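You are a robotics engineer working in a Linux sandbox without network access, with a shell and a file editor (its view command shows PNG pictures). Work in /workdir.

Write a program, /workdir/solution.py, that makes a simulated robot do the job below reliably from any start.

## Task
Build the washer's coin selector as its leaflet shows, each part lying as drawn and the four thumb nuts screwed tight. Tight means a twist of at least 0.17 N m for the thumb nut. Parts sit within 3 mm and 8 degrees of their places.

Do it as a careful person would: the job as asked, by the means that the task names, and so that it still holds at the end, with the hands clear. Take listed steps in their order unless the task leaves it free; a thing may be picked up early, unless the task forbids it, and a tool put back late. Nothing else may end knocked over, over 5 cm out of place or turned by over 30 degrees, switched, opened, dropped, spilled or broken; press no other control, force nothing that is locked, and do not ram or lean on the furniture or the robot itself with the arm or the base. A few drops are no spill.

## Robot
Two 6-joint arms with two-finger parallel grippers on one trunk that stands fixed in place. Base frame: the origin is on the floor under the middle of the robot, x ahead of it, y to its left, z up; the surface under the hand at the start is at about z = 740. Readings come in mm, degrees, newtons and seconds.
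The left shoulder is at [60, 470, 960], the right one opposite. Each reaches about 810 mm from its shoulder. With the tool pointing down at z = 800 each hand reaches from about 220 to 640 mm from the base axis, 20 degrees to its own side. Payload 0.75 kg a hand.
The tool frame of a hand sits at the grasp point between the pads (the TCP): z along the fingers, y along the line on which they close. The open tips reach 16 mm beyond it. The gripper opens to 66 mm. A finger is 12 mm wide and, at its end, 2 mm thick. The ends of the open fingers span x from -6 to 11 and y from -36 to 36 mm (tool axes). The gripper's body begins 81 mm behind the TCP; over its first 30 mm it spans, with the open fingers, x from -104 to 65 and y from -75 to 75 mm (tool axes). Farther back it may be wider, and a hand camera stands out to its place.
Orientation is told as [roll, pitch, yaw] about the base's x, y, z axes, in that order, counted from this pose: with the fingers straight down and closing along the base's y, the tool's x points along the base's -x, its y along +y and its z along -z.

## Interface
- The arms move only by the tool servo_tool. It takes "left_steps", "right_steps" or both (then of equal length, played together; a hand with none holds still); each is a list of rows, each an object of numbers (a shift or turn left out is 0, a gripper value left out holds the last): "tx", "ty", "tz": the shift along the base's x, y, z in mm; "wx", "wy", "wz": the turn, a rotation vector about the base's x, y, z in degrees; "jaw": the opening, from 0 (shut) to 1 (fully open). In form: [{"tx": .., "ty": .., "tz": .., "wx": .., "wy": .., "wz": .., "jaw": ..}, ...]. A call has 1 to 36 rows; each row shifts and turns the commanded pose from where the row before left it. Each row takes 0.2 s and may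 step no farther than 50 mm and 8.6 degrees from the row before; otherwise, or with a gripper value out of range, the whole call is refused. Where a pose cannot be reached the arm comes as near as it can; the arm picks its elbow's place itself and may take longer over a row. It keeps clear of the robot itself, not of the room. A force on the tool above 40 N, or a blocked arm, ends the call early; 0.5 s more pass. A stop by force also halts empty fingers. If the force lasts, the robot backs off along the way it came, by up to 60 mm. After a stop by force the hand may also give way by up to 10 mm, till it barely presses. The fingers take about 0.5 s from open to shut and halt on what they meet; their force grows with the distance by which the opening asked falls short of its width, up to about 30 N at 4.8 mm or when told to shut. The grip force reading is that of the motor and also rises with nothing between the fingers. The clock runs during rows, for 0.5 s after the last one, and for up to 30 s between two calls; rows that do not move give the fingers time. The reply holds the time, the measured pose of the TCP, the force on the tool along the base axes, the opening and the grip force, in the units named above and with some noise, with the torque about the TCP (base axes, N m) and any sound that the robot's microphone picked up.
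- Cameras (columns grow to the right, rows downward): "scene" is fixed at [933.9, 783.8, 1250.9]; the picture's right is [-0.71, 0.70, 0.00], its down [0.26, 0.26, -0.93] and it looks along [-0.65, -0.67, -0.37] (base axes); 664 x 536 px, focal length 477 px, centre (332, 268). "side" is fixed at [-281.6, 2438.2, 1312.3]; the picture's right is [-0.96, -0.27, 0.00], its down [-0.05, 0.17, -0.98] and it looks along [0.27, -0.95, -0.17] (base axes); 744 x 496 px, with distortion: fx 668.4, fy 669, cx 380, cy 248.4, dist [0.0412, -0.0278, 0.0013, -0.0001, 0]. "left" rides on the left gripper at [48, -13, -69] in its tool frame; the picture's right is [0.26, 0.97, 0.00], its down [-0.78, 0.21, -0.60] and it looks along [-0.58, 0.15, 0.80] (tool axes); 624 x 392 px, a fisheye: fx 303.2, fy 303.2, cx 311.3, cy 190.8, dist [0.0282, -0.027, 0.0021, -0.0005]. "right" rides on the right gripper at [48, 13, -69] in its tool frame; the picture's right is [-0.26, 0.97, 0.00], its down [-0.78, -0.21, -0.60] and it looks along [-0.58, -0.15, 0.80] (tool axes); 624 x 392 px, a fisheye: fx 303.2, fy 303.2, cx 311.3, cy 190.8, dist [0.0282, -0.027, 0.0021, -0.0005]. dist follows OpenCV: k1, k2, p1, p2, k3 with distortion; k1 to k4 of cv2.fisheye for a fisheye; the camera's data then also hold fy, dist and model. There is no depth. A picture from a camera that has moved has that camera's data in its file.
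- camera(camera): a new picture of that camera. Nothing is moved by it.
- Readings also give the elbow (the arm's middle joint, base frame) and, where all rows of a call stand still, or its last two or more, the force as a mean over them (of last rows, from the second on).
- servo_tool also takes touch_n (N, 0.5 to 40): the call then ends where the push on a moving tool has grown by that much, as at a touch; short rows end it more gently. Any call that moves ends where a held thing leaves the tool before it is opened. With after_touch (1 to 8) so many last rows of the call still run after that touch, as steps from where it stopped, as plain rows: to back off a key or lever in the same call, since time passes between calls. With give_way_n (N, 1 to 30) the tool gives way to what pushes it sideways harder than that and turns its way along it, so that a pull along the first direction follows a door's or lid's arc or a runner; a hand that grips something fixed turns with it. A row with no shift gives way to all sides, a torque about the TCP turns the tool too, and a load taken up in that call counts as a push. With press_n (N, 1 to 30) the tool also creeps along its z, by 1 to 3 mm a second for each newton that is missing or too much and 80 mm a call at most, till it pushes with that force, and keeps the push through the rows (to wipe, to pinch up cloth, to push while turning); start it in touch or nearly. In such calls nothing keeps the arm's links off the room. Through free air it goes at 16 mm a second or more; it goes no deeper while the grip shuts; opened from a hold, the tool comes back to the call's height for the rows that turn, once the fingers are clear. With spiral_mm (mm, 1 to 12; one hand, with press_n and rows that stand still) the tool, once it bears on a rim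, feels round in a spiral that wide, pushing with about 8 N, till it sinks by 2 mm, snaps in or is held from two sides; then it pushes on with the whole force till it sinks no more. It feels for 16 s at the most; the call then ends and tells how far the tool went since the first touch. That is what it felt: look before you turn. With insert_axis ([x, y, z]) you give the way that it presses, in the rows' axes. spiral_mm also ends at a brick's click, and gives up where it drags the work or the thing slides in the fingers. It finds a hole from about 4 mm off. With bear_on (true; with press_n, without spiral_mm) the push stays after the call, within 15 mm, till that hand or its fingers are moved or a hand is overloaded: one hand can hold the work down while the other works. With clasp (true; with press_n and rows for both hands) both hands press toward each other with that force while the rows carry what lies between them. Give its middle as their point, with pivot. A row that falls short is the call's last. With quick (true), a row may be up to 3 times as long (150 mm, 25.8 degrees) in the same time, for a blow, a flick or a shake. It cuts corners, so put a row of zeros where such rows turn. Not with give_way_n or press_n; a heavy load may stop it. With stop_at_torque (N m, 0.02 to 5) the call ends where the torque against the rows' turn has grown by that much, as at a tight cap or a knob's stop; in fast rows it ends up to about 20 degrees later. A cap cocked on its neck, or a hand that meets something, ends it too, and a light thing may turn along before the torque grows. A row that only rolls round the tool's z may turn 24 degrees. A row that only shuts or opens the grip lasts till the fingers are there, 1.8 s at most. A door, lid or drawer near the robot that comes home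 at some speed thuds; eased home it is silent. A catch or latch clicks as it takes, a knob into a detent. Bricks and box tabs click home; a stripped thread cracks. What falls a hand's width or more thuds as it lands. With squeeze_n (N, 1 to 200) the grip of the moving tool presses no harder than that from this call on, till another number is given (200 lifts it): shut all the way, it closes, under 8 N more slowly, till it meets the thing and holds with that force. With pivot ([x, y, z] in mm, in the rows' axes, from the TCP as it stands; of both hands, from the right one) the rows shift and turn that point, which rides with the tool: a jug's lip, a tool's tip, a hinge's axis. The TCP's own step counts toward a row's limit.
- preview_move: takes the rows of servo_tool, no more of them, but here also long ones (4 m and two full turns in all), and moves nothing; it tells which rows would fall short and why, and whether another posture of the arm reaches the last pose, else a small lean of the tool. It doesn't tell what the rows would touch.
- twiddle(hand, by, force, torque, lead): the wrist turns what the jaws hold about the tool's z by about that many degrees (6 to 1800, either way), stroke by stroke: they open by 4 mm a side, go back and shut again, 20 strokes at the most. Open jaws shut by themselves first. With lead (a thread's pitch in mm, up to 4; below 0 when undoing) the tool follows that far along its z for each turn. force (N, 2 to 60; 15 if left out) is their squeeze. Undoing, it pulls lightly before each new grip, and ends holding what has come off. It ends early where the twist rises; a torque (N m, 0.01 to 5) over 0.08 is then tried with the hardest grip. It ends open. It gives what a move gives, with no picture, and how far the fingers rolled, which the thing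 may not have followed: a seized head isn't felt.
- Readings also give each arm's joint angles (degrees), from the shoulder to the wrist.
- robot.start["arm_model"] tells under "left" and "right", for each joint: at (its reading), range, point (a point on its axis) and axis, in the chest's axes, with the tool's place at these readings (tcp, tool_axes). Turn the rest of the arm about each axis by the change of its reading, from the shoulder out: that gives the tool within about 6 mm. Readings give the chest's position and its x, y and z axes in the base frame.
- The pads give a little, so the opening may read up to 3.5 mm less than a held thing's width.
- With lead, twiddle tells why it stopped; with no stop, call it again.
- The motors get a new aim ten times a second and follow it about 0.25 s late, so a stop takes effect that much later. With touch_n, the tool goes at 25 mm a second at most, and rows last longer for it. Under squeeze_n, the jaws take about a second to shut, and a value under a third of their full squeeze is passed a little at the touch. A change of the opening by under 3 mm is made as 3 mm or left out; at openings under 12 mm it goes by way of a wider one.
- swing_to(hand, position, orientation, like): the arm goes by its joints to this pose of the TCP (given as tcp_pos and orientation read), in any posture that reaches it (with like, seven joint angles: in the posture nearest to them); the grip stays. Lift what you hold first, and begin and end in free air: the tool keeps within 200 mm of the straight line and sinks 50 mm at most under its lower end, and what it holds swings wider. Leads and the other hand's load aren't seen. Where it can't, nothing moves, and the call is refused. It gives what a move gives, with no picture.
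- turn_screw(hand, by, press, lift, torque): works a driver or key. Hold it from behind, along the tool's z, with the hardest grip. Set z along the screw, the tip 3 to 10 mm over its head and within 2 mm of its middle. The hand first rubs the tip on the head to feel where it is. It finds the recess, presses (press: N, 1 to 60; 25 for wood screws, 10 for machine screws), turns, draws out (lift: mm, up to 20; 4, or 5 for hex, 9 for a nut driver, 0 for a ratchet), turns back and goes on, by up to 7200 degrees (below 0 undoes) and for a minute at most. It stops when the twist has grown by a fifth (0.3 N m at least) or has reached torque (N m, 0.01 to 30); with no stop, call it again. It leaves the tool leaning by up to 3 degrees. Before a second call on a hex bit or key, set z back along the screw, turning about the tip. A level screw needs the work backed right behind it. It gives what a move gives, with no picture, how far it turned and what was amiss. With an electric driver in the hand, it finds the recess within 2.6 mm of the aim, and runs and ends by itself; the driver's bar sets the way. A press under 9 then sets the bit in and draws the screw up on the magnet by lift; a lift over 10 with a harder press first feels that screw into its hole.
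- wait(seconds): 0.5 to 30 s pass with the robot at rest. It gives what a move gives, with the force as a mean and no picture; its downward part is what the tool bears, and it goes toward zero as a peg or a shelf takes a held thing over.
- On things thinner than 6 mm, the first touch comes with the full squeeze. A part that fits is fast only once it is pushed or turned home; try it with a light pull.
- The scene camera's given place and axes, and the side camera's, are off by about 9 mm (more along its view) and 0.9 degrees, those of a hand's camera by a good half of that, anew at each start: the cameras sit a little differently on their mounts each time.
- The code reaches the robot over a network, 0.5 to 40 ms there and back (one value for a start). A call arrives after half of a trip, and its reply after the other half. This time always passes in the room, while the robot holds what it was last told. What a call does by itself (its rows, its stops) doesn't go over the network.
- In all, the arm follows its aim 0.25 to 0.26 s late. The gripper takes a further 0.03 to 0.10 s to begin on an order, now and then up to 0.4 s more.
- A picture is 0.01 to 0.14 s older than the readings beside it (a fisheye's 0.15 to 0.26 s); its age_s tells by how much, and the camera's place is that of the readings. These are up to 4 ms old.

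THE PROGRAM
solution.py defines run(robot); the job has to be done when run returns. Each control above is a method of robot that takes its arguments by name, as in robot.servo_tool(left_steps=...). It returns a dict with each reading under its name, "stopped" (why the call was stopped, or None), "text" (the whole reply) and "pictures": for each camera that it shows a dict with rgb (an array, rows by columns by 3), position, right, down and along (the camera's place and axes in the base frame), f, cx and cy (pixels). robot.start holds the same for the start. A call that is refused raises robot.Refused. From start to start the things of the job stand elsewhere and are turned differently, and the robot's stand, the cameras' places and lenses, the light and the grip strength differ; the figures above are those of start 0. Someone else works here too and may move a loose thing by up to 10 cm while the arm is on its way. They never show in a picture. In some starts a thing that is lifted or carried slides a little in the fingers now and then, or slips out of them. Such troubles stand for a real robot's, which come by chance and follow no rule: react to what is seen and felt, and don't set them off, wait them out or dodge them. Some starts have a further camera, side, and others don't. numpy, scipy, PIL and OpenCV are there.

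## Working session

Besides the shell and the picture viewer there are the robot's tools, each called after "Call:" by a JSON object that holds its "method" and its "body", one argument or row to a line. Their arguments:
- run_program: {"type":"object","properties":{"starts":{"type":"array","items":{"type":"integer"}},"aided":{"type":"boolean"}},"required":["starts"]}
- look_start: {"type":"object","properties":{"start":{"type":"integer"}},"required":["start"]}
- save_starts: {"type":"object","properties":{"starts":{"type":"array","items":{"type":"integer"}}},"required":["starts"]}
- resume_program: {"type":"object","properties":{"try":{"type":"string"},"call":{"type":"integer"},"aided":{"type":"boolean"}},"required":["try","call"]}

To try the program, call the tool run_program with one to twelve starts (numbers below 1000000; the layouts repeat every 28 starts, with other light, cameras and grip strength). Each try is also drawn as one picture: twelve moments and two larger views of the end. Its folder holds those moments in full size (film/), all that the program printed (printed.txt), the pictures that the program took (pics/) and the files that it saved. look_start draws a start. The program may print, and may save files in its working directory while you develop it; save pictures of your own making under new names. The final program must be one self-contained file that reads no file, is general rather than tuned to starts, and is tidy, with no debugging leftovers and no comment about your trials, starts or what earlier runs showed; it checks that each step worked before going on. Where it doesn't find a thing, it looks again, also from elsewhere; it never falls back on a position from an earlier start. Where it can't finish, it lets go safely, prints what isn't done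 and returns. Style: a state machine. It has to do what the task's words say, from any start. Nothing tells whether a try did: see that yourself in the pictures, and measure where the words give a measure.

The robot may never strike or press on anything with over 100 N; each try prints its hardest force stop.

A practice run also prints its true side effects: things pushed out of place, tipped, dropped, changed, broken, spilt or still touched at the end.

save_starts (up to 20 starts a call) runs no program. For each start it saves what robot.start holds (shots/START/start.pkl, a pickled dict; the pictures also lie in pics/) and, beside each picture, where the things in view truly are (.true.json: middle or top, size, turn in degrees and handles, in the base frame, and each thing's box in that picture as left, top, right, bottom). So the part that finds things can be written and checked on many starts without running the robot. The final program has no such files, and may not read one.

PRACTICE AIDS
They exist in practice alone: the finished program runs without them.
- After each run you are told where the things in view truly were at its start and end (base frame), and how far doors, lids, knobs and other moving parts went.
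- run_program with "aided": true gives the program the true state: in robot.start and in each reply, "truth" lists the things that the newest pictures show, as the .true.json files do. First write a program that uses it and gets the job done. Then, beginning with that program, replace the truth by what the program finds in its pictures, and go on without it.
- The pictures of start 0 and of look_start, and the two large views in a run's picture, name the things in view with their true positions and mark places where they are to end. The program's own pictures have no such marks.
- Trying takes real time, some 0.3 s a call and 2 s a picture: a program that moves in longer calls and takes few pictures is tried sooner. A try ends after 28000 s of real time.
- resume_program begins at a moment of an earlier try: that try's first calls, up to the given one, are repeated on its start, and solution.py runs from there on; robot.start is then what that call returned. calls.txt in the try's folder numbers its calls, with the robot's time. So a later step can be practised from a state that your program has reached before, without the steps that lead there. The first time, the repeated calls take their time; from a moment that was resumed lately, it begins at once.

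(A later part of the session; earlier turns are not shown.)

```bash
cd /workdir && ls && wc -l src/*.py && df -h . | tail -1 && ls runs | tail -20 && cat runs/031_start0/notes.txt | grep -E '^(E|D) ' | head -80
```

```text
Vs.pkl
Vs2.pkl
Vs3.pkl
an1.py
an2.py
an3.py
an4.py
an5.py
an6.py
an7.py
an8.py
an9.py
ba2.py
ba_finger.py
ba_parts.py
ba_plate.py
ba_plate2.py
base_exp.py
build.py
cam.py
dev.py
dg.py
downs.pkl
ed.py
exp1.py
exp1a.py
exp2.py
exp3.py
exp4.py
exp5.py
exp6.py
exp7.py
harness.py
kin.py
lib0.py
mock.py
old_d_arm.py
pics
places.pkl
q.py
rec.pkl
runs
shots
show.sh
solution.py
src
src_bak1
src_bak2
src_bak3
start0
sv.py
t1.py
t10.py
t11.py
t12.py
t13.py
t14.py
t15.py
t16.py
t17.py
t18.py
t19.py
t2.py
t20.py
t21.py
t22.py
t23.py
t24.py
t25.py
t26.py
t27.py
t3.py
t4.py
t5.py
t6.py
t7.py
t8.py
t9.py
tints.pkl
tr.py
truth_tab.py
vk.py
vq.py
vw.py
vz.py
x.py
   252 src/a_geometry.py
   182 src/b_models.py
   182 src/c_vision.py
   295 src/d_arm.py
   119 src/e_calibration.py
   195 src/f_world.py
   342 src/g_plans.py
   256 src/h_finding.py
   580 src/i_job.py
  2403 total
/dev/vda        252G  5.8G   76G   8% /
025_start27
026_start27
027_start27
028_start10
028_start16
028_start19
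028_start27
028_start5
028_start6
029_start27
030_start1
030_start12
030_start14
030_start17
030_start2
030_start21
030_start24
030_start4
031_start0
031_start5
```

```bash
cd /workdir && cat exp7.py && cat src/a_geometry.py && cat src/d_arm.py
```

```text
LIMIT=520
def old_come_down(self, T):
    goal = self.joints_for(T)
    fall = goal - self.joints_for(shifted(T, 5 * EZ))
    self.ways = np.where(np.abs(fall) > 0.05, np.sign(fall), 1)
    trim, gain = (np.zeros(6), 0.9) if self.trim is None else (self.trim, 0.6)
    aim = goal + usual_lead(goal, self.ways) + trim
    self.swing(aim - self.ways * (np.maximum(np.abs(fall), 0.25) + np.array([0.3, 1.8, 1.1, 0.2, 0.6, 0.2])))
    self.swing(aim)
    self.look()
    self.trim, self.trimmed_at = np.clip(trim + gain * (goal - self.joints), -0.9, 0.9), goal
def old_dip(self,T):
    goal = self.joints_for(T); self.swing(goal + usual_lead(goal, self.ways) + self.trim)
def run(robot):
    job=Job(robot); arm=job.arms[0]; rnd=np.random.default_rng(1)
    for r,lean,z,turn in ((655,20,815,0),(690,35,795,180),(600,15,800,60),(480,0,795,0)):
        P=arm.shoulder*[1,1,0]+spin(-35*EZ)@[r,0,z]
        T0=pose(spin(-35*EZ)@spin(-EY*lean)@spin(EZ*turn*.9)@TOOL_DOWN,P)
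        note('posture',r,lean,arm.joints_for(T0))
        for mode in ('old','new'):
            job.go(arm,shifted(T0,12*EZ)); arm.trim=None
            for i in range(10):
                T=shifted(turned(T0,rnd.normal(size=3)*[.7,.7,.1],carry(T0,[0,0,18])),rnd.normal(size=3)*.2)
                (old_come_down if mode=='old' else Arm.come_down)(arm,T)
                e=lever(18*T[:3,2])@step_between(T,arm.tool)
                note('E',mode,r,i,e)
                if i>=3:
                    D=shifted(T,-7*EZ);(old_dip if mode=='old' else Arm.dip)(arm,D);arm.look()
                    note('D',mode,r,i,lever(18*T[:3,2])@step_between(D,arm.tool)-e)
                    if i%2: arm.rise(8)
"""Builds the washer's coin selector as its leaflet shows.

Lengths are in mm and angles in degrees. A pose is a 4 x 4 matrix.
"""
import copy
import os
import time
from collections import Counter
from functools import lru_cache

os.environ.setdefault("OPENBLAS_NUM_THREADS", "1")

import cv2
import numpy as np
from scipy.linalg import block_diag
from scipy.optimize import linear_sum_assignment
from scipy.spatial import ConvexHull, cKDTree
from scipy.spatial.transform import Rotation

# ------------------------------------------------------------------------------------------------ poses

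EX, EY, EZ = np.eye(3)
TOOL_DOWN = np.diag([-1.0, 1.0, -1.0])


def unit(v):
    v = np.asarray(v, float)
    return v / np.maximum(np.linalg.norm(v, axis=-1, keepdims=True), 1e-9)


def spin(vector):
    """Rotation matrix of a rotation vector in degrees."""
    return cv2.Rodrigues(np.radians(np.asarray(vector, float)))[0]


def spin_vector(R):
    return Rotation.from_matrix(R).as_rotvec(degrees=True)


def angle(a, b):
    return float(np.degrees(np.arccos(np.clip(unit(a) @ unit(b), -1, 1))))


def heading(v):
    return float(np.degrees(np.arctan2(v[1], v[0])))


def wrap(degrees):
    return (degrees + 180) % 360 - 180


def pose(R=np.eye(3), t=(0, 0, 0)):
    T = np.eye(4)
    T[:3, :3], T[:3, 3] = R, t
    return T


def inverse(T):
    return pose(T[:3, :3].T, -T[:3, :3].T @ T[:3, 3])


def carry(T, points):
    return np.asarray(points, float) @ T[:3, :3].T + T[:3, 3]


def shifted(T, offset):
    return pose(T[:3, :3], T[:3, 3] + offset)


def turned(T, vector, about):
    R = spin(vector)
    return pose(R @ T[:3, :3], R @ (T[:3, 3] - about) + about)


def nudged(T, step):
    """T after a step of three turns about its own origin and three shifts."""
    return pose(spin(step[:3]) @ T[:3, :3], T[:3, 3] + step[3:])


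def step_between(A, B):
    """The step with which nudged() takes A to B."""
    return np.r_[spin_vector(B[:3, :3] @ A[:3, :3].T), B[:3, 3] - A[:3, 3]]


def lever(offset):
    """The matrix that turns a step of a body about one point into the same step about the point `offset` away."""
    A = np.eye(6)
    A[3:, :3] = np.radians(np.cross(np.eye(3), offset)).T
    return A


def aligning(a, b):
    """The smallest rotation that takes direction a to direction b."""
    axis = np.cross(a, b)
    if np.linalg.norm(axis) < 1e-6:
        axis = np.cross(a, EY if abs(a[1]) < 0.9 else EX)
    return spin(unit(axis) * angle(a, b))


def stiffness(turn_sd, shift_sd, axes=np.eye(3)):
    """Weights of a pose prior whose standard deviations are given along the columns of axes."""
    W = np.zeros((6, 6))
    W[:3, :3] = axes.T / np.broadcast_to(turn_sd, 3)[:, None]
    W[3:, 3:] = axes.T / np.broadcast_to(shift_sd, 3)[:, None]
    return W


# ------------------------------------------------------------------------------------------------ shapes

class Solid:
    """A convex body, kept as its corners and its bounding planes."""

    def __init__(self, corners):
        self.corners = np.asarray(corners, float)
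        self.planes = np.unique(ConvexHull(self.corners).equations.round(4), axis=0)
        self.middle = (self.corners.min(0) + self.corners.max(0)) / 2
        self.reach = np.linalg.norm(self.corners - self.middle, axis=1).max()

    def distance(self, points):
        """Distance from the surface, negative inside; too small beside corners."""
        return (points @ self.planes[:, :3].T + self.planes[:, 3]).max(-1)

    def hides(self, eye, points, margin):
        start = self.planes[:, :3] @ eye + self.planes[:, 3] - margin
        slope = (points - eye) @ self.planes[:, :3].T
        cut = -start / np.where(np.abs(slope) < 1e-9, 1e-9, slope)
        enter = np.where(slope < 0, cut, 0).max(1)
        leave = np.where(slope >= 0, cut, 1).min(1)
        return np.maximum(enter, 0) < np.minimum(leave, 1)


def edge_samples(a, b, n1, n2, radius, spacing):
    """Rows of (corner point, tangent, the two faces' normals, rounding radius, side) along a straight edge."""
    a, b = np.asarray(a, float), np.asarray(b, float)
    count = max(1, int(np.linalg.norm(b - a) / spacing))
    share = (np.arange(count) + 0.75) / (count + 0.5)
    rest = np.r_[unit(b - a), n1, n2, radius, 0]
    return np.c_[a + share[:, None] * (b - a), np.tile(rest, (count, 1))]


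def ring_samples(u, v, r, z, up, outward, radius, spacing):
    count = max(12, int(2 * np.pi * r / spacing))
    a = np.arange(count) * 2 * np.pi / count
    out = np.c_[np.cos(a), np.sin(a), 0 * a]
    return np.c_[out * r + [u, v, z], np.cross(EZ, out), np.tile(EZ * up, (count, 1)), out * outward,
                 np.full(count, radius), np.zeros(count)]


class Prism(Solid):
    """An upright prism over a convex outline that runs anticlockwise."""

    def __init__(self, outline, z0, z1, radius=0.3, spacing=2.0):
        foot, top = (np.c_[outline, np.full(len(outline), z)] for z in (z0, z1))
        super().__init__(np.r_[foot, top])
        out = unit(np.cross(np.roll(foot, -1, 0) - foot, EZ))
        rows = []
        for i in range(len(outline)):
            rows += [edge_samples(top[i - 1], top[i], EZ, out[i - 1], radius, spacing),
                     edge_samples(foot[i - 1], foot[i], -EZ, out[i - 1], radius, spacing),
                     edge_samples(foot[i], top[i], out[i - 1], out[i], radius, spacing)]
        self.edges = np.vstack(rows)


class Cylinder(Solid):
    def __init__(self, u, v, r, z0, z1, radius=0.3, spacing=2.0):
        a = np.arange(16) * np.pi / 8
        ring = np.c_[u + r * np.cos(a), v + r * np.sin(a), 0 * a]
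        super().__init__(np.r_[ring + z0 * EZ, ring + z1 * EZ])
        flank = edge_samples([u, v, z0], [u, v, z1], 0 * EZ, 0 * EZ, r, spacing)
        side = np.eye(14)[13]
        self.edges = np.vstack([ring_samples(u, v, r, z1, 1, 1, radius, spacing),
                                ring_samples(u, v, r, z0, -1, 1, radius, spacing), flank + side, flank - side])


def rectangle(u, v, width, depth):
    return np.array([[-1, -1], [1, -1], [1, 1], [-1, 1]]) * [width / 2, depth / 2] + [u, v]


def widened(outline, by):
    along = unit(np.roll(outline, -1, 0) - outline)
    out = along[:, ::-1] * [1, -1]
    before = np.roll(out, 1, 0)
    return outline + by * (out + before) / (1 + (out * before).sum(1, keepdims=True))


def block(u, v, width, depth, z0, z1, **style):
    return Prism(rectangle(u, v, width, depth), z0, z1, **style)


def bore(u, v, diameter, z0, z1):
    """The two rims of a through hole."""
    return np.r_[ring_samples(u, v, diameter / 2, z1, 1, -1, 0.2, 1.3),
                 ring_samples(u, v, diameter / 2, z0, -1, -1, 0.2, 1.3)]


def painted(outline, z, spacing=2.5):
    """The border of a flat mark on a top face."""
    ring = np.c_[outline, np.full(len(outline), z)]
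    return np.vstack([edge_samples(a, b, EZ, EZ, 0, spacing) for a, b in zip(ring, np.roll(ring, -1, 0))])


class Shape:
    """A rigid thing made of convex solids, with the edges by which it is found in pictures. Of a polished one only
    the top face shows, since its sides mirror the ground."""

    def __init__(self, solids, marks=(), plain=(), is_polished=False):
        self.solids, self.is_polished = list(solids) + list(plain), is_polished
        rows = []
        for solid in solids:
            E = solid.edges
            probes = [E[:, :3] + 0.3 * (E[:, 6:9] - E[:, 9:12]), E[:, :3] + 0.3 * (E[:, 9:12] - E[:, 6:9])]
            buried = np.zeros(len(E), bool)
            for other in self.solids:
                if other is not solid:
                    buried |= (other.distance(probes[1]) < 0) | (other.distance(E[:, :3]) < -0.1)
            rows.append(E[~buried])
        self.edges = np.vstack(rows + list(marks) + [np.zeros((0, 14))])
        self.corners = np.vstack([solid.corners for solid in self.solids] or [self.edges[:, :3]])
        self.reach = np.linalg.norm(self.corners, axis=1).max()

    def distance(self, points):
        return np.min([solid.distance(points) for solid in self.solids], axis=0)

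    def hides(self, eye, points, margin=0.0):
        hidden = np.zeros(len(points), bool)
        way = unit(points - eye)
        for solid in self.solids:
            offset = solid.middle - eye
            near = offset @ offset - (way @ offset) ** 2 < (solid.reach + margin + 0.1) ** 2
            near &= ~hidden
            if near.any():
                hidden[near] = solid.hides(eye, points[near], margin)
        return hidden

    def outline(self, eye):
        """For an eye in the shape's frame: each edge sample's seen point, its outward direction where it is a
        silhouette (else zero), and whether the shape itself leaves it visible."""
        E = self.edges
        corner, tangent, n1, n2, radius, side = E[:, :3], E[:, 3:6], E[:, 6:9], E[:, 9:12], E[:, 12:13], E[:, 13]
        to_eye = unit(eye - corner)
        sees1, sees2 = (n1 * to_eye).sum(1) > 0, (n2 * to_eye).sum(1) > 0
        across = unit(np.cross(tangent, to_eye))
        across *= np.where(side != 0, side, np.sign((across * (n1 + n2)).sum(1)))[:, None]
        silhouette = (sees1 != sees2) | (side != 0)
        centre = corner - radius * (n1 + n2) / np.maximum(1 + (n1 * n2).sum(1, keepdims=True), 0.2)
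        points = centre + radius * np.where(silhouette[:, None], across, unit(n1 + n2))
        probe = np.where((side != 0)[:, None], points + 0.1 * across, corner + 0.1 * (n1 + n2))
        visible = sees1 | sees2 | (side != 0)
        visible[visible] = ~self.hides(eye, probe[visible])
        return points, across * silhouette[:, None], visible




# ------------------------------------------------------------------------------------------------ the arms

UPPER_ARM, FOREARM, HAND = 305.94, 300.0, 199.7
HAND_TO_TOOL = np.array([[0, 0, 1], [0, 1, 0], [-1, 0, 0]], float)


def hinge(axis, radians):
    c, s = np.cos(radians), np.sin(radians)
    i, j = (axis + 1) % 3, (axis + 2) % 3
    R = np.zeros(np.shape(radians) + (3, 3))
    R[..., axis, axis], R[..., i, i], R[..., j, j], R[..., j, i], R[..., i, j] = 1, c, c, s, -s
    return R


def forward(shoulder, joints):
    """The tool's pose and the step that it makes per degree of each joint.

    The joints are: the arm's heading, the upper arm's dip below level, the elbow's bend, and the wrist's roll,
    pitch and second roll."""
    R, point, axes, points = np.eye(3), np.array(shoulder, float), [], []
    for axis, turn, length in zip((2, 1, 1, 0, 1, 0), np.radians(joints), (0, UPPER_ARM, FOREARM, 0, HAND, 0)):
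        axes.append(R[:, axis])
        points.append(point)
        R = R @ hinge(axis, turn)
        point = point + length * R[:, 0]
    axes = np.array(axes)
    return pose(R @ HAND_TO_TOOL, point), np.c_[axes, np.radians(np.cross(axes, point - np.array(points)))].T


def backward(shoulder, T):
    """The joints for one pose or a stack of poses. Out of reach, the elbow's bend is zero."""
    wrist = T[..., :3, 3] - HAND * T[..., :3, 2] - shoulder
    x, y, z = np.moveaxis(wrist, -1, 0)
    bend = np.arccos(np.clip((x * x + y * y + z * z - UPPER_ARM ** 2 - FOREARM ** 2) / (2 * UPPER_ARM * FOREARM), -1, 1))
    dip = -np.arctan2(z, np.hypot(x, y)) - np.arctan2(FOREARM * np.sin(bend), UPPER_ARM + FOREARM * np.cos(bend))
    swing = np.arctan2(y, x)
    N = hinge(1, -dip - bend) @ hinge(2, -swing) @ T[..., :3, :3] @ HAND_TO_TOOL.T
    return np.degrees(np.stack([swing, dip, bend, np.arctan2(N[..., 1, 0], -N[..., 2, 0]),
                                np.arccos(np.clip(N[..., 0, 0], -1, 1)), np.arctan2(N[..., 0, 1], N[..., 0, 2])], -1))


def reading_pose(reply, side):
    turn = Rotation.from_euler("xyz", reply[side + "_orientation"], degrees=True).as_matrix()
    return pose(turn @ TOOL_DOWN, reply[side + "_tcp_pos"])


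def camera_pose(data):
    return pose(Rotation.from_matrix(np.array([data["right"], data["down"], data["along"]]).T).as_matrix(), data["position"])


def usual_lead(joints, ways):
    """By how much the command leads joints that last ran the given ways (1, -1, or 0 for neither)."""
    reach = (UPPER_ARM * np.cos(np.radians(joints[1])) + FOREARM * np.cos(np.radians(joints[1] + joints[2]))) / 540
    return np.array([0, -1.15 * reach, -0.38, 0, 0, 0]) + ways * np.array([0.15, 0.83 * reach, 0.2, 0.12, 0.12, 0.12])


class Slipped(Exception):
    """The part has left the fingers."""


class Hindered(Exception):
    """A move that should have been free was stopped."""


class HandPicture(Picture):
    """A picture together with the posture in which the arm took it. `others` are its blockers beside the fingers."""

    def __init__(self, arm, data, joints, opening, others=()):
        super().__init__(data, None)
        self.arm, self.joints, self.opening = arm, joints, opening
        self.locate(others)

    def locate(self, others=()):
        """Places the picture by the arm's latest calibration, and returns it."""
        self.tool = self.arm.pose_at(self.joints)
        self.camera, self.blockers = self.tool @ self.arm.mount, [(fingers(round(self.opening)), self.tool, 1.0), *others]
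        return self


class Arm:
    """One arm with its gripper and camera. Poses are those of the true fingers, as far as they are calibrated.

    The joints sag, and stick until their command leads them far enough. So the command is kept track of, and exact
    moves end with each joint running the same way every time, which makes its lead repeat."""

    ROWS = 36
    SETTLING_TIME = 0.5
    ROW_KEYS = ("wx", "wy", "wz", "tx", "ty", "tz")
    TIPS = 18 * EZ
    DEAD_BAND = np.array([0.3, 2.2, 1.1, 0.2, 0.6, 0.2])
    NEWTON_METRES_PER_DEGREE = 2.7

    def __init__(self, robot, side):
        self.robot, self.side = robot, side
        self.sign = 1 if side == "left" else -1
        self.shoulder = np.array([60.0, 470.0 * self.sign, 960.0])
        self.offsets, self.flange = np.zeros(6), np.eye(4)
        self.given_mount = inverse(reading_pose(robot.start, side)) @ camera_pose(robot.start["pictures"][side])
        self.mount = self.given_mount
        self.command, self.ways = None, np.zeros(6)
        self.trim, self.trimmed_at = None, np.zeros(6)
        self.load = None
        self.take_in(robot.start)

    def take_in(self, reply):
        self.reply = reply
        self.joints = backward(self.shoulder, reading_pose(reply, self.side))
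        self.opening = float(reply[self.side + "_grip_width"])
        if self.load and self.opening < self.load.grip.width - 5:
            self.command = None
            raise Slipped

    def call(self, control, **arguments):
        try:
            self.take_in(control(**arguments))
        except self.robot.Refused as refusal:
            raise Hindered(str(refusal)) from None

    def pose_at(self, joints):
        return forward(self.shoulder, joints + self.offsets)[0] @ self.flange

    def joints_for(self, T):
        return backward(self.shoulder, T @ inverse(self.flange)) - self.offsets

    @property
    def tool(self):
        return self.pose_at(self.joints)

    def miss(self, T):
        """How far the fingertips are from their place, with an error in height counting less."""
        step = lever(self.tool[:3, :3] @ self.TIPS) @ step_between(self.tool, T)
        return float(np.linalg.norm(step * [0.08, 0.08, 0.4, 1, 1, 0.35]))

    def look(self, blockers=()):
        time.sleep(self.SETTLING_TIME)
        data = self.robot.camera(camera=self.side)["pictures"][self.side]
        self.joints = backward(self.shoulder, camera_pose(data) @ inverse(self.given_mount))
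        return HandPicture(self, data, self.joints, self.opening, blockers)

    def swing(self, aim):
        """Sets the command to these joint values, which must be near the present ones."""
        T, self.command = forward(self.shoulder, aim)[0], None
        angles = Rotation.from_matrix(T[:3, :3] @ TOOL_DOWN).as_euler("xyz", degrees=True)
        self.call(self.robot.swing_to, hand=self.side, position=T[:3, 3].tolist(), orientation=angles.tolist(),
                  like=list(self.reply[self.side + "_joint angles"]))
        self.command = None if self.reply["stopped"] else T

    def relax(self):
        """Sets the command to where it just holds the arm up."""
        self.ways = np.zeros(6)
        self.swing(self.joints + usual_lead(self.joints, self.ways))

    def rows_through(self, aims, step_mm=49.0):
        """The rows that take the command through these joint values."""
        if self.command is None:
            self.relax()
        rows, last = [], self.command
        for aim in aims:
            T = forward(self.shoulder, aim)[0]
            step = step_between(last, T)
            only_rolls = np.linalg.norm(np.r_[np.cross(step[:3], T[:3, 2]), step[3:]]) < 0.01
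            count = int(max(np.linalg.norm(step[:3]) / (23.5 if only_rolls else 8.5), np.linalg.norm(step[3:]) / step_mm)) + 1
            rows += [dict(zip(self.ROW_KEYS, (step / count).tolist())) for _ in range(count)]
            last = T
        return rows

    def play(self, rows, **options):
        """Plays rows, in as many calls as they need. Returns why they were stopped, or None."""
        command, self.command = self.command, None
        for first in range(0, len(rows), self.ROWS):
            self.call(self.robot.servo_tool, **{self.side + "_steps": rows[first:first + self.ROWS]}, **options)
            if self.reply["stopped"]:
                return self.reply["stopped"]
        if command is not None and "press_n" not in options:
            for row in rows:
                command = nudged(command, np.array([row.get(key, 0.0) for key in self.ROW_KEYS]))
            self.command = command
        return None

    def line(self, T, step_mm=15.0, start=None):
        """The joint path of a straight move to T."""
        start = self.tool if start is None else start
        step = step_between(start, T)
        count = int(max(np.linalg.norm(step[:3]) / 8, np.linalg.norm(step[3:]) / step_mm)) + 1
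        return [self.joints_for(nudged(start, step * (k + 1) / count)) for k in range(count)]

    def aloft(self, T):
        """T, raised if need be until the gripper and its load pass over all that lies on the mat."""
        points = np.r_[GRIPPER_CORNERS, self.load.corners] if self.load else GRIPPER_CORNERS
        return shifted(T, EZ * max(0.0, CLEAR_HEIGHT - carry(T, points)[:, 2].min()))

    def route(self, stops):
        """The joint path that rises, goes by the joints from stop to stop, and comes straight down on the last."""
        start, end = self.tool, stops[-1]
        stops = [self.aloft(T) for T in (start, *stops)]
        path = self.line(stops[0], 20.0) if stops[0][2, 3] > start[2, 3] + 1 else []
        for A, B in zip(stops, stops[1:]):
            a, b = self.joints_for(A), self.joints_for(B)
            span = np.abs(b - a)
            count = int(max(span[:3].max() / 4.2, span[3:].max() / 7.5, np.linalg.norm(B[:3, 3] - A[:3, 3]) / 40)) + 1
            path += [self.joints_for(self.aloft(self.pose_at(a + (b - a) * (k + 1) / count))) for k in range(count)]
        return path + (self.line(end, 15.0, stops[-1]) if stops[-1][2, 3] > end[2, 3] + 1 else [])

    def rows_along(self, path):
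        """The rows that make the joints follow a path."""
        aims, last, ways = [], self.joints, self.ways
        for joints in path:
            moves = np.abs(joints - last) > 0.05
            ways, last = np.where(moves, np.sign(joints - last), ways), np.where(moves, joints, last)
            aims.append(joints + usual_lead(joints, ways))
        rows, self.ways = self.rows_through(aims), ways
        return rows

    def follow(self, path, opening=None, at_end=False):
        """Moves through free air along a joint path, and changes the opening on the way or at the end."""
        rows = self.rows_along(path) + [{}]
        if opening is not None:
            rows[-at_end]["jaw"] = opening / FULL_OPENING
        if self.play(rows):
            raise Hindered(self.reply["stopped"])

    def screw(self, start, centre, turns, torque):
        """From the tool's pose `start`, goes through these clockwise turns about the upright through centre.

        Returns the turn reached; it ends early where that takes the torque."""
        path = [self.joints_for(turned(start, -EZ * turn, centre)) for turn in turns]
        self.play(self.rows_along(path), stop_at_torque=torque)
        return (heading(start[:, 1]) - heading(self.tool[:, 1]) + 20) % 360 - 20

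    @property
    def twist(self):
        """The torque with which the fingers turn something clockwise about the upright, by the wrist's last motor."""
        axis = reading_pose(self.reply, self.side)[:3, 2]
        return float(axis @ self.reply[self.side + "_wrist_torque"] / axis[2])

    def travel(self, *stops, opening=None):
        if np.abs(self.joints_for(stops[-1]) - self.trimmed_at).max() > 12:
            self.trim = None
        self.follow(self.route(stops), opening)

    def rise(self, mm):
        self.follow(self.line(shifted(self.tool, mm * EZ), 8.0))

    def goal_for(self, T):
        """The joints for an exact move to T. Close to the last one, the elbow keeps its bend and the tool tips a little
        instead, since a nearly straight elbow has to travel far for a small change."""
        goal, axis, tips = self.joints_for(T), unit(np.cross(EZ, T[:3, 3] - self.shoulder)), carry(T, self.TIPS)
        tip = 0.1 * (self.trimmed_at[2] - goal[2]) / (self.joints_for(turned(T, 0.1 * axis, tips))[2] - goal[2] + 1e-9)
        return self.joints_for(turned(T, tip * axis, tips)) if self.trim is not None and abs(tip) < 2.5 else goal

    def come_down(self, T, blockers=()):
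        """Comes down on T from a little above and takes a picture there. The miss trims the next command."""
        goal = self.goal_for(T)
        fall = (self.joints_for(T) - self.joints_for(shifted(T, 5 * EZ))) * [1, 1, 0, 1, 1, 1]
        self.ways = np.where(fall < -0.05, -1, 1)
        trim, gain = (np.zeros(6), 0.9) if self.trim is None else (self.trim, 0.6)
        aim = goal + usual_lead(goal, self.ways) + trim
        self.swing(aim - self.ways * (np.maximum(np.abs(fall), 0.25) + self.DEAD_BAND))
        time.sleep(self.SETTLING_TIME)
        self.swing(aim)
        picture = self.look(blockers)
        if not self.reply["stopped"]:
            trim = np.clip(trim + gain * (goal - self.joints), -0.9, 0.9)
        self.trim, self.trimmed_at = trim, goal
        note("  down", (lever(18 * T[:3, 2]) @ step_between(T, self.tool)), "trim", self.trim)  #D
        return picture

    def dip(self, T):
        """Goes on down to T after come_down, just as exactly."""
        goal = self.goal_for(T)
        self.swing(goal + usual_lead(goal, self.ways) + self.trim)

    def lower(self, T, push):
        """Goes on down to T slowly after come_down, and then pushes for a moment with so many newtons."""
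        goal = self.goal_for(T)
        aim = goal + (usual_lead(goal, self.ways) + self.trim) * [0, 1, 1, 1, 1, 1]
        torques = -push * np.degrees(forward(self.shoulder, goal)[1][5]) / 1000
        pushing = aim + torques / self.NEWTON_METRES_PER_DEGREE
        self.play(self.rows_through([aim, pushing, pushing, aim], 2.5))

    def feel_for_hole(self):
        down = reading_pose(self.reply, self.side)[:3, :3] @ self.tool[:3, :3].T @ -EZ
        self.play([{}] * 3, press_n=5, spiral_mm=2.5, insert_axis=down.tolist())

    def set_opening(self, opening, **options):
        return self.play([{"jaw": float(np.clip(opening / FULL_OPENING, 0, 1))}], **options)

    def shut(self, squeeze=200.0):
        """Shuts the fingers until they press."""
        for _ in range(3):
            self.set_opening(0, squeeze_n=squeeze)
            if self.reply[self.side + "_finger_force"] > min(0.6 * squeeze, 12):
                break
```

```bash
cd /workdir && ls runs/031_start0; head -30 runs/031_start0/notes.txt; cat src/b_models.py
```

```text
calls.txt
film
film.png
log.pkl
notes.txt
pics
printed.txt
solution.py
states.pkl
[0] posture 655 20 [-35.   -17.9   27.76  -0.    60.14   0.  ]
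[7] E old 655 0 [ 0.03 -0.06 -0.19 -0.22  1.35 -1.15]
[10] E old 655 1 [ 0.15  0.43  0.2  -1.08 -0.28 -0.46]
[13] E old 655 2 [-0.01  0.2   0.01 -1.04  0.05 -1.04]
[16] E old 655 3 [ 0.38  0.25  0.01  0.49  2.26 -3.38]
[18] D old 655 3 [-0.19 -0.55  0.05  1.35 -0.26  3.76]
[22] E old 655 4 [-0.18  0.03  0.05 -0.24 -0.83  1.15]
[24] D old 655 4 [ 0.04 -0.3  -0.02  1.01  0.12  0.93]
[27] E old 655 5 [-0.09 -0.36 -0.19  0.37 -0.61  1.54]
[29] D old 655 5 [ 0.34  0.59  0.21 -1.45  1.24 -2.69]
[33] E old 655 6 [-0.09 -0.03  0.05 -0.14 -1.08  1.31]
[35] D old 655 6 [-0.02 -0.04 -0.08 -0.1   0.29 -0.94]
[38] E old 655 7 [ 0.41  0.16 -0.04 -0.58  1.74 -3.12]
[40] D old 655 7 [-0.45 -0.39  0.    1.54 -1.8   4.32]
[44] E old 655 8 [-0.23 -0.21 -0.08  0.86 -0.09  1.11]
[46] D old 655 8 [ 0.56  0.19 -0.05 -0.24  1.7  -1.94]
[49] E old 655 9 [-0.15  0.07  0.36  0.04 -0.47 -0.7 ]
[51] D old 655 9 [ 0.07 -0.19 -0.5  -0.27 -0.02  1.49]
[56]   down [ 0.08  0.31  0.09 -1.06  1.29 -2.06] trim [-0.07  0.09 -0.46  0.1   0.11 -0.  ]
[56] E new 655 0 [ 0.08  0.31  0.09 -1.06  1.29 -2.06]
[59]   down [ 0.   -0.45 -0.09  0.31  0.15  0.27] trim [-0.03  0.05 -0.37 -0.06  0.04  0.  ]
[59] E new 655 1 [ 0.   -0.45 -0.09  0.31  0.15  0.27]
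[62]   down [-0.05 -0.13 -0.13  0.31 -0.55  0.8 ] trim [-0.02  0.04 -0.27 -0.06  0.02 -0.06]
[62] E new 655 2 [-0.05 -0.13 -0.13  0.31 -0.55  0.8 ]
[65]   down [ 0.23  0.32  0.08 -0.15  0.48 -0.85] trim [-0.03  0.1  -0.48 -0.07  0.17 -0.02]
[65] E new 655 3 [ 0.23  0.32  0.08 -0.15  0.48 -0.85]
[67] D new 655 3 [ 0.43  0.6  -0.08 -1.35  0.79 -3.66]
[71]   down [-0.42 -0.67 -0.05  0.27  0.01  0.43] trim [-0.04  0.24 -0.75 -0.09  0.43 -0.06]
[71] E new 655 4 [-0.42 -0.67 -0.05  0.27  0.01  0.43]
[73] D new 655 4 [ 0.33  0.5  -0.08 -1.53  0.79 -1.98]


# ------------------------------------------------------------------------------------------------ the kit

TABLE, MAT, PLATE_TOP = 740.0, 751.0, 761.0
STUDS = [(-83, 53), (83, 53), (-83, -53), (83, -53)]
STUD_TOP, COVER_TOP, PIN_TOP, POCKET_TOP = 37.0, 20.0, 11.0, 4.0
WEDGE = np.array([(-13, -12), (13, -12), (0, 12)], float)


def seat(u, v, w, turn=0.0):
    """A pose on the plate, whose frame has u to the right, v away from the robot and w up from its top face."""
    return pose(spin(turn * EZ), (u, v, w))


class Grip:
    """A way to hold a part: the fingers close along `across` on the point `middle`, `width` apart."""

    def __init__(self, middle, across, width, cost=0.0):
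        self.middle, self.across, self.width, self.cost = np.array(middle, float), unit(across), width, cost


class Kind:
    """A sort of part. Its frame lies in the middle of its box, with z up as it sits in the selector.

    `twins` are the turns that leave it looking the same; a round part may also be turned freely about z. `lookalikes`
    are the poses in which it looks nearly the same.
    `catch` is how far over its seat it meets the pins or walls that take it, and it slides down on them until it is
    `short_of_seat` over it."""

    def __init__(self, name, tint, shape, seats, catch, grips, twins=(), is_round=False, holes=(), short_of_seat=0.0):
        self.name, self.tint, self.shape, self.seats, self.catch = name, tint, shape, seats, catch
        self.grips, self.is_round, self.holes, self.short_of_seat = grips, is_round, holes, short_of_seat
        self.twins = [np.eye(4)] + [pose(spin(turn)) for turn in twins]
        self.lookalikes = [np.eye(4)]
        self.half_height = -shape.corners[:, 2].min()


def drilled(solids, holes, diameter=5.7, z0=-7.0, z1=7.0):
    return Shape(solids, [bore(u, v, diameter, z0, z1) for u, v in holes])


def round_grips(diameter, length):
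    return [Grip((0, 0, 0), EX, diameter), Grip((0, 0, 0), EZ, length, 0.5)]


def bar_grips(across, width, offsets, height=0.0):
    return [Grip((offset, 0, height), across, width, abs(offset) / 12) for offset in offsets]


# A tint is a range of hue, saturation and value.
RED, ORANGE = [(-15, 16), (0.25, 1), (0.1, 1)], [(12, 46), (0.5, 1), (0.15, 1)]
BRASS, YELLOW = [(22, 68), (0.5, 1), (0.1, 1)], [(40, 70), (0.3, 1), (0.2, 1)]
GREEN, BLUE = [(90, 165), (0.22, 1), (0.08, 1)], [(185, 235), (0.25, 1), (0.1, 1)]
WHITE, STEEL, DARK = [(-90, 270), (0, 0.38), (0.45, 1)], [(-90, 110), (0, 0.62), (0.15, 1)], [(-90, 115), (0, 0.55), (0, 0.6)]
FLIP, HALF_TURNS = [180 * EX], [180 * EZ, 180 * EX, 180 * EY]
ROLLER = Kind("roller", WHITE, drilled([Cylinder(0, 0, 9, -7, 7, 0.6)], [(0, 0)]), [seat(34, 30, 7)], PIN_TOP,
              round_grips(18, 14), FLIP, True, [(0, 0)])
SHORT_RAMP = Kind("short ramp", ORANGE, drilled([block(0, 0, 48, 12, -7, 7, radius=0.4)], [(-15, 0), (15, 0)]),
                  [seat(38, -12, 7, 18)], PIN_TOP,
                  bar_grips(EY, 12, (0, -12, 12)) + bar_grips(EZ, 14, [0]) + [Grip((0, 0, 0), EX, 48, 0.7)], HALF_TURNS,
                  holes=[(-15, 0), (15, 0)])
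LONG_RAMP = Kind("long ramp", BRASS, drilled([block(0, 0, 68, 12, -7, 7, radius=0.2)], [(-24, 0), (24, 0)]),
                 [seat(-33, 28, 7, -14)], PIN_TOP, bar_grips(EY, 12, (0, -12, 12, -22, 22)) + bar_grips(EZ, 14, [0]), HALF_TURNS,
                 holes=[(-24, 0), (24, 0)])
ANVIL = Kind("anvil", STEEL, Shape([block(0, 0, 14, 22, -7, 7, radius=0.5, spacing=1.3)], is_polished=True), [seat(82, 12, 7)],
             POCKET_TOP, [Grip((0, 0, 0), EX, 14), Grip((0, 0, 0), EY, 22, 0.3), Grip((0, 0, 0), EZ, 14)], HALF_TURNS)
MAGNET = Kind("magnet", DARK, Shape([Cylinder(0, 0, 8, -7, 7, 1.0)]), [seat(6, 53, 7)], POCKET_TOP,
              round_grips(16, 14), FLIP, True)
PARTING_WEDGE = Kind("wedge", RED, Shape([Prism(WEDGE, -7, 7, 0.2)]), [seat(0, -47, 7)], POCKET_TOP,
                     [Grip((0, 0, 0), EY, 24), Grip((0, -3, 0), EZ, 14)]
                     + [Grip((2.95 * side, -6.55, 0), (-24 * side, 13, 0), 22.9, 0.3) for side in (1, -1)], [180 * EY])
PARTING_WEDGE.lookalikes = [turned(np.eye(4), turn * EZ, -4 * EY) for turn in (0, 120, -120)]
SWITCH = Kind("switch", DARK, drilled([block(0, -1.5, 30, 16, -7, 7, radius=0.4), block(-8, 8, 6, 3, -3, 3)],
                                        [(-9, -1.5), (9, -1.5)]), [seat(46, -44.5, 7)], PIN_TOP,
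              [Grip((0, -1.5, 0), EX, 30), Grip((5, -1.5, 0), EY, 16, 0.3), Grip((0, -1.5, 0), EZ, 14)],
              holes=[(-9, -1.5), (9, -1.5)])
LEVER = Kind("lever", GREEN, drilled([Cylinder(21, 0, 8, -7, 7, 0.4), block(-2, 0, 44, 8, -7, 7, radius=0.4),
                                        block(-26, 0, 6, 20, -7, 7, radius=1.0)], [(21, 0)]),
             [seat(-87, -8, 7)], PIN_TOP,
             bar_grips(EY, 8, (3, -8)) + [Grip((0, 0, 0), EX, 58, 14.0), Grip((0, 0, 0), EZ, 14)], FLIP, holes=[(21, 0)])
CRADLE = Kind("cradle", BLUE, drilled([Cylinder(-10, -4.5, 8, -7, 7, 0.4), block(4, -4.5, 28, 8, -7, 7, radius=0.4),
                                         block(-10, 4, 8, 17, -7, 7, radius=0.4)], [(-10, -4.5)]),
              [seat(-23, -13.5, 7)], PIN_TOP,
              [Grip((8, -4.5, 0), EY, 8), Grip((0, -4.5, 0), EX, 36, 0.7), Grip((-10, 0, 0), EY, 25, 0.7),
               Grip((-6, -4.5, 0), EZ, 14)], holes=[(-10, -4.5)])
SPACER = Kind("spacer", YELLOW, drilled([Cylinder(0, 0, 7, -8, 8, 0.6)], [(0, 0)], 6.8, -8.0, 8.0),
              [seat(u, v, 8) for u, v in STUDS], STUD_TOP, round_grips(14, 16), FLIP, True, [(0, 0)])
NUT = Kind("nut", BRASS,
           drilled([Cylinder(0, 0, 12.55, -2.4, 6.5, 1.2), Cylinder(0, 0, 6.5, -6.5, -2.4)], [(0, 0)], 5.5, -6.5, 6.5),
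           [seat(u, v, COVER_TOP + 6.5) for u, v in STUDS], STUD_TOP - COVER_TOP,
           [Grip((0, 0, 2), EX, 25), Grip((0, 0, 0), EZ, 13, 0.5)], (), True, [(0, 0)], 6.0)
COVER = Kind("cover", DARK,
             Shape([block(0, 0, 50, 12, -7, 11, radius=0.8)],
                   [painted(rectangle(0, 0, 194, 134), -7.2, 7.0)]
                   + [ring_samples(u, v, 3.75, -7.2, 1, -1, 0, 2.0) for u, v in STUDS]),
             [seat(0, 0, 27)], STUD_TOP - 16, bar_grips(EY, 12, (0, -12, 12), 4) + [Grip((0, 0, 4), EX, 50, 0.3)], [180 * EZ], holes=STUDS)
COVER.half_height = 11.0
LEAFLET_STEPS = [[ROLLER, SHORT_RAMP, LONG_RAMP], [ANVIL, MAGNET, PARTING_WEDGE], [SWITCH, LEVER, CRADLE],
                 [SPACER], [COVER], [NUT]]
KINDS = [kind for step in LEAFLET_STEPS for kind in step]


def pocket(inner, outer):
    """The rims and feet of a pocket's wall."""
    rows = []
    for outline, sign in ((inner, -1), (outer, 1)):
        ring = np.c_[outline, np.zeros(len(outline))]
        for a, b in zip(ring, np.roll(ring, -1, 0)):
            n = sign * unit(np.cross(b - a, EZ))
            rows += [edge_samples(a + POCKET_TOP * EZ, b + POCKET_TOP * EZ, EZ, n, 0, 2.7),
                     edge_samples(a, b, n, n, 0, 2.7)]
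    return np.vstack(rows)


def base_plate():
    """The plate's shape, and the solids on it that the fingers have to keep clear of."""
    fine = dict(radius=0.05, spacing=2.3)
    solids = [Cylinder(u, v, 3, 14.8, STUD_TOP - 2, 1.7, 2.7) for u, v in STUDS]
    solids += [Cylinder(u, v, 2.9, 0, 15.8, **fine) for u, v in STUDS]
    for kind in (ROLLER, SHORT_RAMP, LONG_RAMP, SWITCH, LEVER, CRADLE):
        solids += [Cylinder(*carry(kind.seats[0], [u, v, 0])[:2], 2.5, 0, 9.9, **fine) for u, v in kind.holes]
    solids += [block(u, v + side * 6.3, 5.8, 2.2, 0, 4, **fine) for u, v in ((-11, -18), (-90, -8)) for side in (1, -1)]
    solids += [block(-47.4 + side * 15, 63.4, 3, 6.8, 0, 7.8, **fine) for side in (1, -1)]
    around = np.arange(20) * np.pi / 10
    pockets = [rectangle(82, 12, 14, 22), 8 * np.c_[np.cos(around), np.sin(around)] + (6, 53), WEDGE + (0, -47)]
    marks = [pocket(widened(outline, 0.55), widened(outline, 2.65)) for outline in pockets]
    marks += [painted(rectangle(*label), 0, 2.7) for label in ((-47.4, 62.2, 26.6, 8.3), (-45, -61, 30, 8), (45, -61, 30, 8))]
    slab = block(0, 0, 193.6, 133.9, -10.3, -0.15, radius=3.3, spacing=5.3)
    return Shape(solids + [slab], marks), solids + [slab], Shape([], plain=[Prism(widened(p, 2.65), 0, POCKET_TOP) for p in pockets])


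PLATE, PLATE_SOLIDS, POCKETS = base_plate()
PLATE_SOLIDS += POCKETS.solids
PLATE_BLOCK = Shape([], plain=[block(0, 0, 194, 134, -10, 2)] + PLATE_SOLIDS[:4])

# The bench is told in the frame of the mat's top face, with u to the right and v away from the robot.
MAT_HALF = np.array([450.0, 170.0])
MAT_GREEN = Shape([], [painted(rectangle(0, 0, 890, 330), 0, 6.0)])
MAT_SLAB = Shape([], plain=[block(0, 0, 898, 338, -11, -2.5)])
BATTENS = Shape([block(-275, 90 + side * 35, 150, 10, 0, 14) for side in (1, -1)])
BASKET = Shape([block(428, 295, 304, 200, -11, 80, spacing=6.0)], plain=[block(428, 320, 304, 150, -11, 130)])
LEAFLET = Shape([], [painted(rectangle(0, 160, 420, 320), 0, 8.0)], plain=[block(0, 160, 420, 330, -20, -0.5)])
LEAFLET_SLOPE = 60.0

# ------------------------------------------------------------------------------------------------ the gripper

FULL_OPENING = 66.0
CLEAR_HEIGHT = 820.0
# Behind the fingers, in the tool's frame: their rail, the wrist, the hand camera, and the bracket opposite it.
BODY_SOLIDS = [Solid([(x, side * y, z) for x, y in ((-26, 74), (12, 74), (-36, 25), (27, 25)) for side in (1, -1) for z in (-78, -103)])]
BODY_SOLIDS += [Solid([(x, y, z) for x, z in profile for y in (-half, half)]) for half, profile in (
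    (28, ((-42, -103), (27, -103), (27, -190), (-42, -190))),
    (26, ((66, -76), (50, -63), (20, -92), (20, -102), (54, -92))),
    (24, ((-98, -92), (-109, -118), (-70, -138), (-30, -130), (-30, -108))))]
GRIPPER_BODY = Shape([], plain=BODY_SOLIDS)
GRIPPER_SKIN = np.vstack([(solid.corners[:, None] + solid.corners)[np.triu_indices(len(solid.corners))] / 2 for solid in BODY_SOLIDS])
GRIPPER_CORNERS = np.r_[GRIPPER_BODY.corners, [(x, y, 16) for x in (-2, 9) for y in (-35, 35)]]
FINGER_NEAR_EDGE = np.array([(8.41, 1.88, 16), (19.64, 25.79, -40)])
FINGER_FAR_EDGE = np.array([(-1.31, 0.03, 16), (-26.33, 6.79, -55)])
FINGER_TIP_EDGE = np.array([(-1.2, 0.02, 15.65), (8.3, 0.14, 15.92)])


def on_finger(points, side, opening):
    return (np.array(points, float) + [0, opening / 2, 0]) * [1, side, 1]


@lru_cache(maxsize=None)
def fingers(opening):
    """Both fingers in the tool's frame, each as a blade and the thick root behind it."""
    blade = [*FINGER_NEAR_EDGE, *FINGER_FAR_EDGE, (8.4, 0, 16), (-1.3, 2, 16), (19.6, 5, -40), (-26, 22, -55)]
    root = [(x, y, z) for y in (6, 26) for x, z in ((20, -38), (26, -48), (26, -58), (10, -85), (-38, -85), (-26, -55))]
    return Shape([], plain=[Solid(on_finger(part, side, opening)) for side in (1, -1) for part in (blade, root)])


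def finger_edges(opening):
    """The straight edges of the fingers that a hand camera sees against the room."""
    marks = []
    for side in (1, -1):
        for (a, b), spacing in ((FINGER_NEAR_EDGE, 2.4), (FINGER_FAR_EDGE, 2.8), (FINGER_TIP_EDGE, 1.2)):
            marks.append(edge_samples(*on_finger([a + 0.05 * (b - a), a + 0.85 * (b - a)], side, opening), EX, EX, 0, spacing))
    return Shape([], marks)
```

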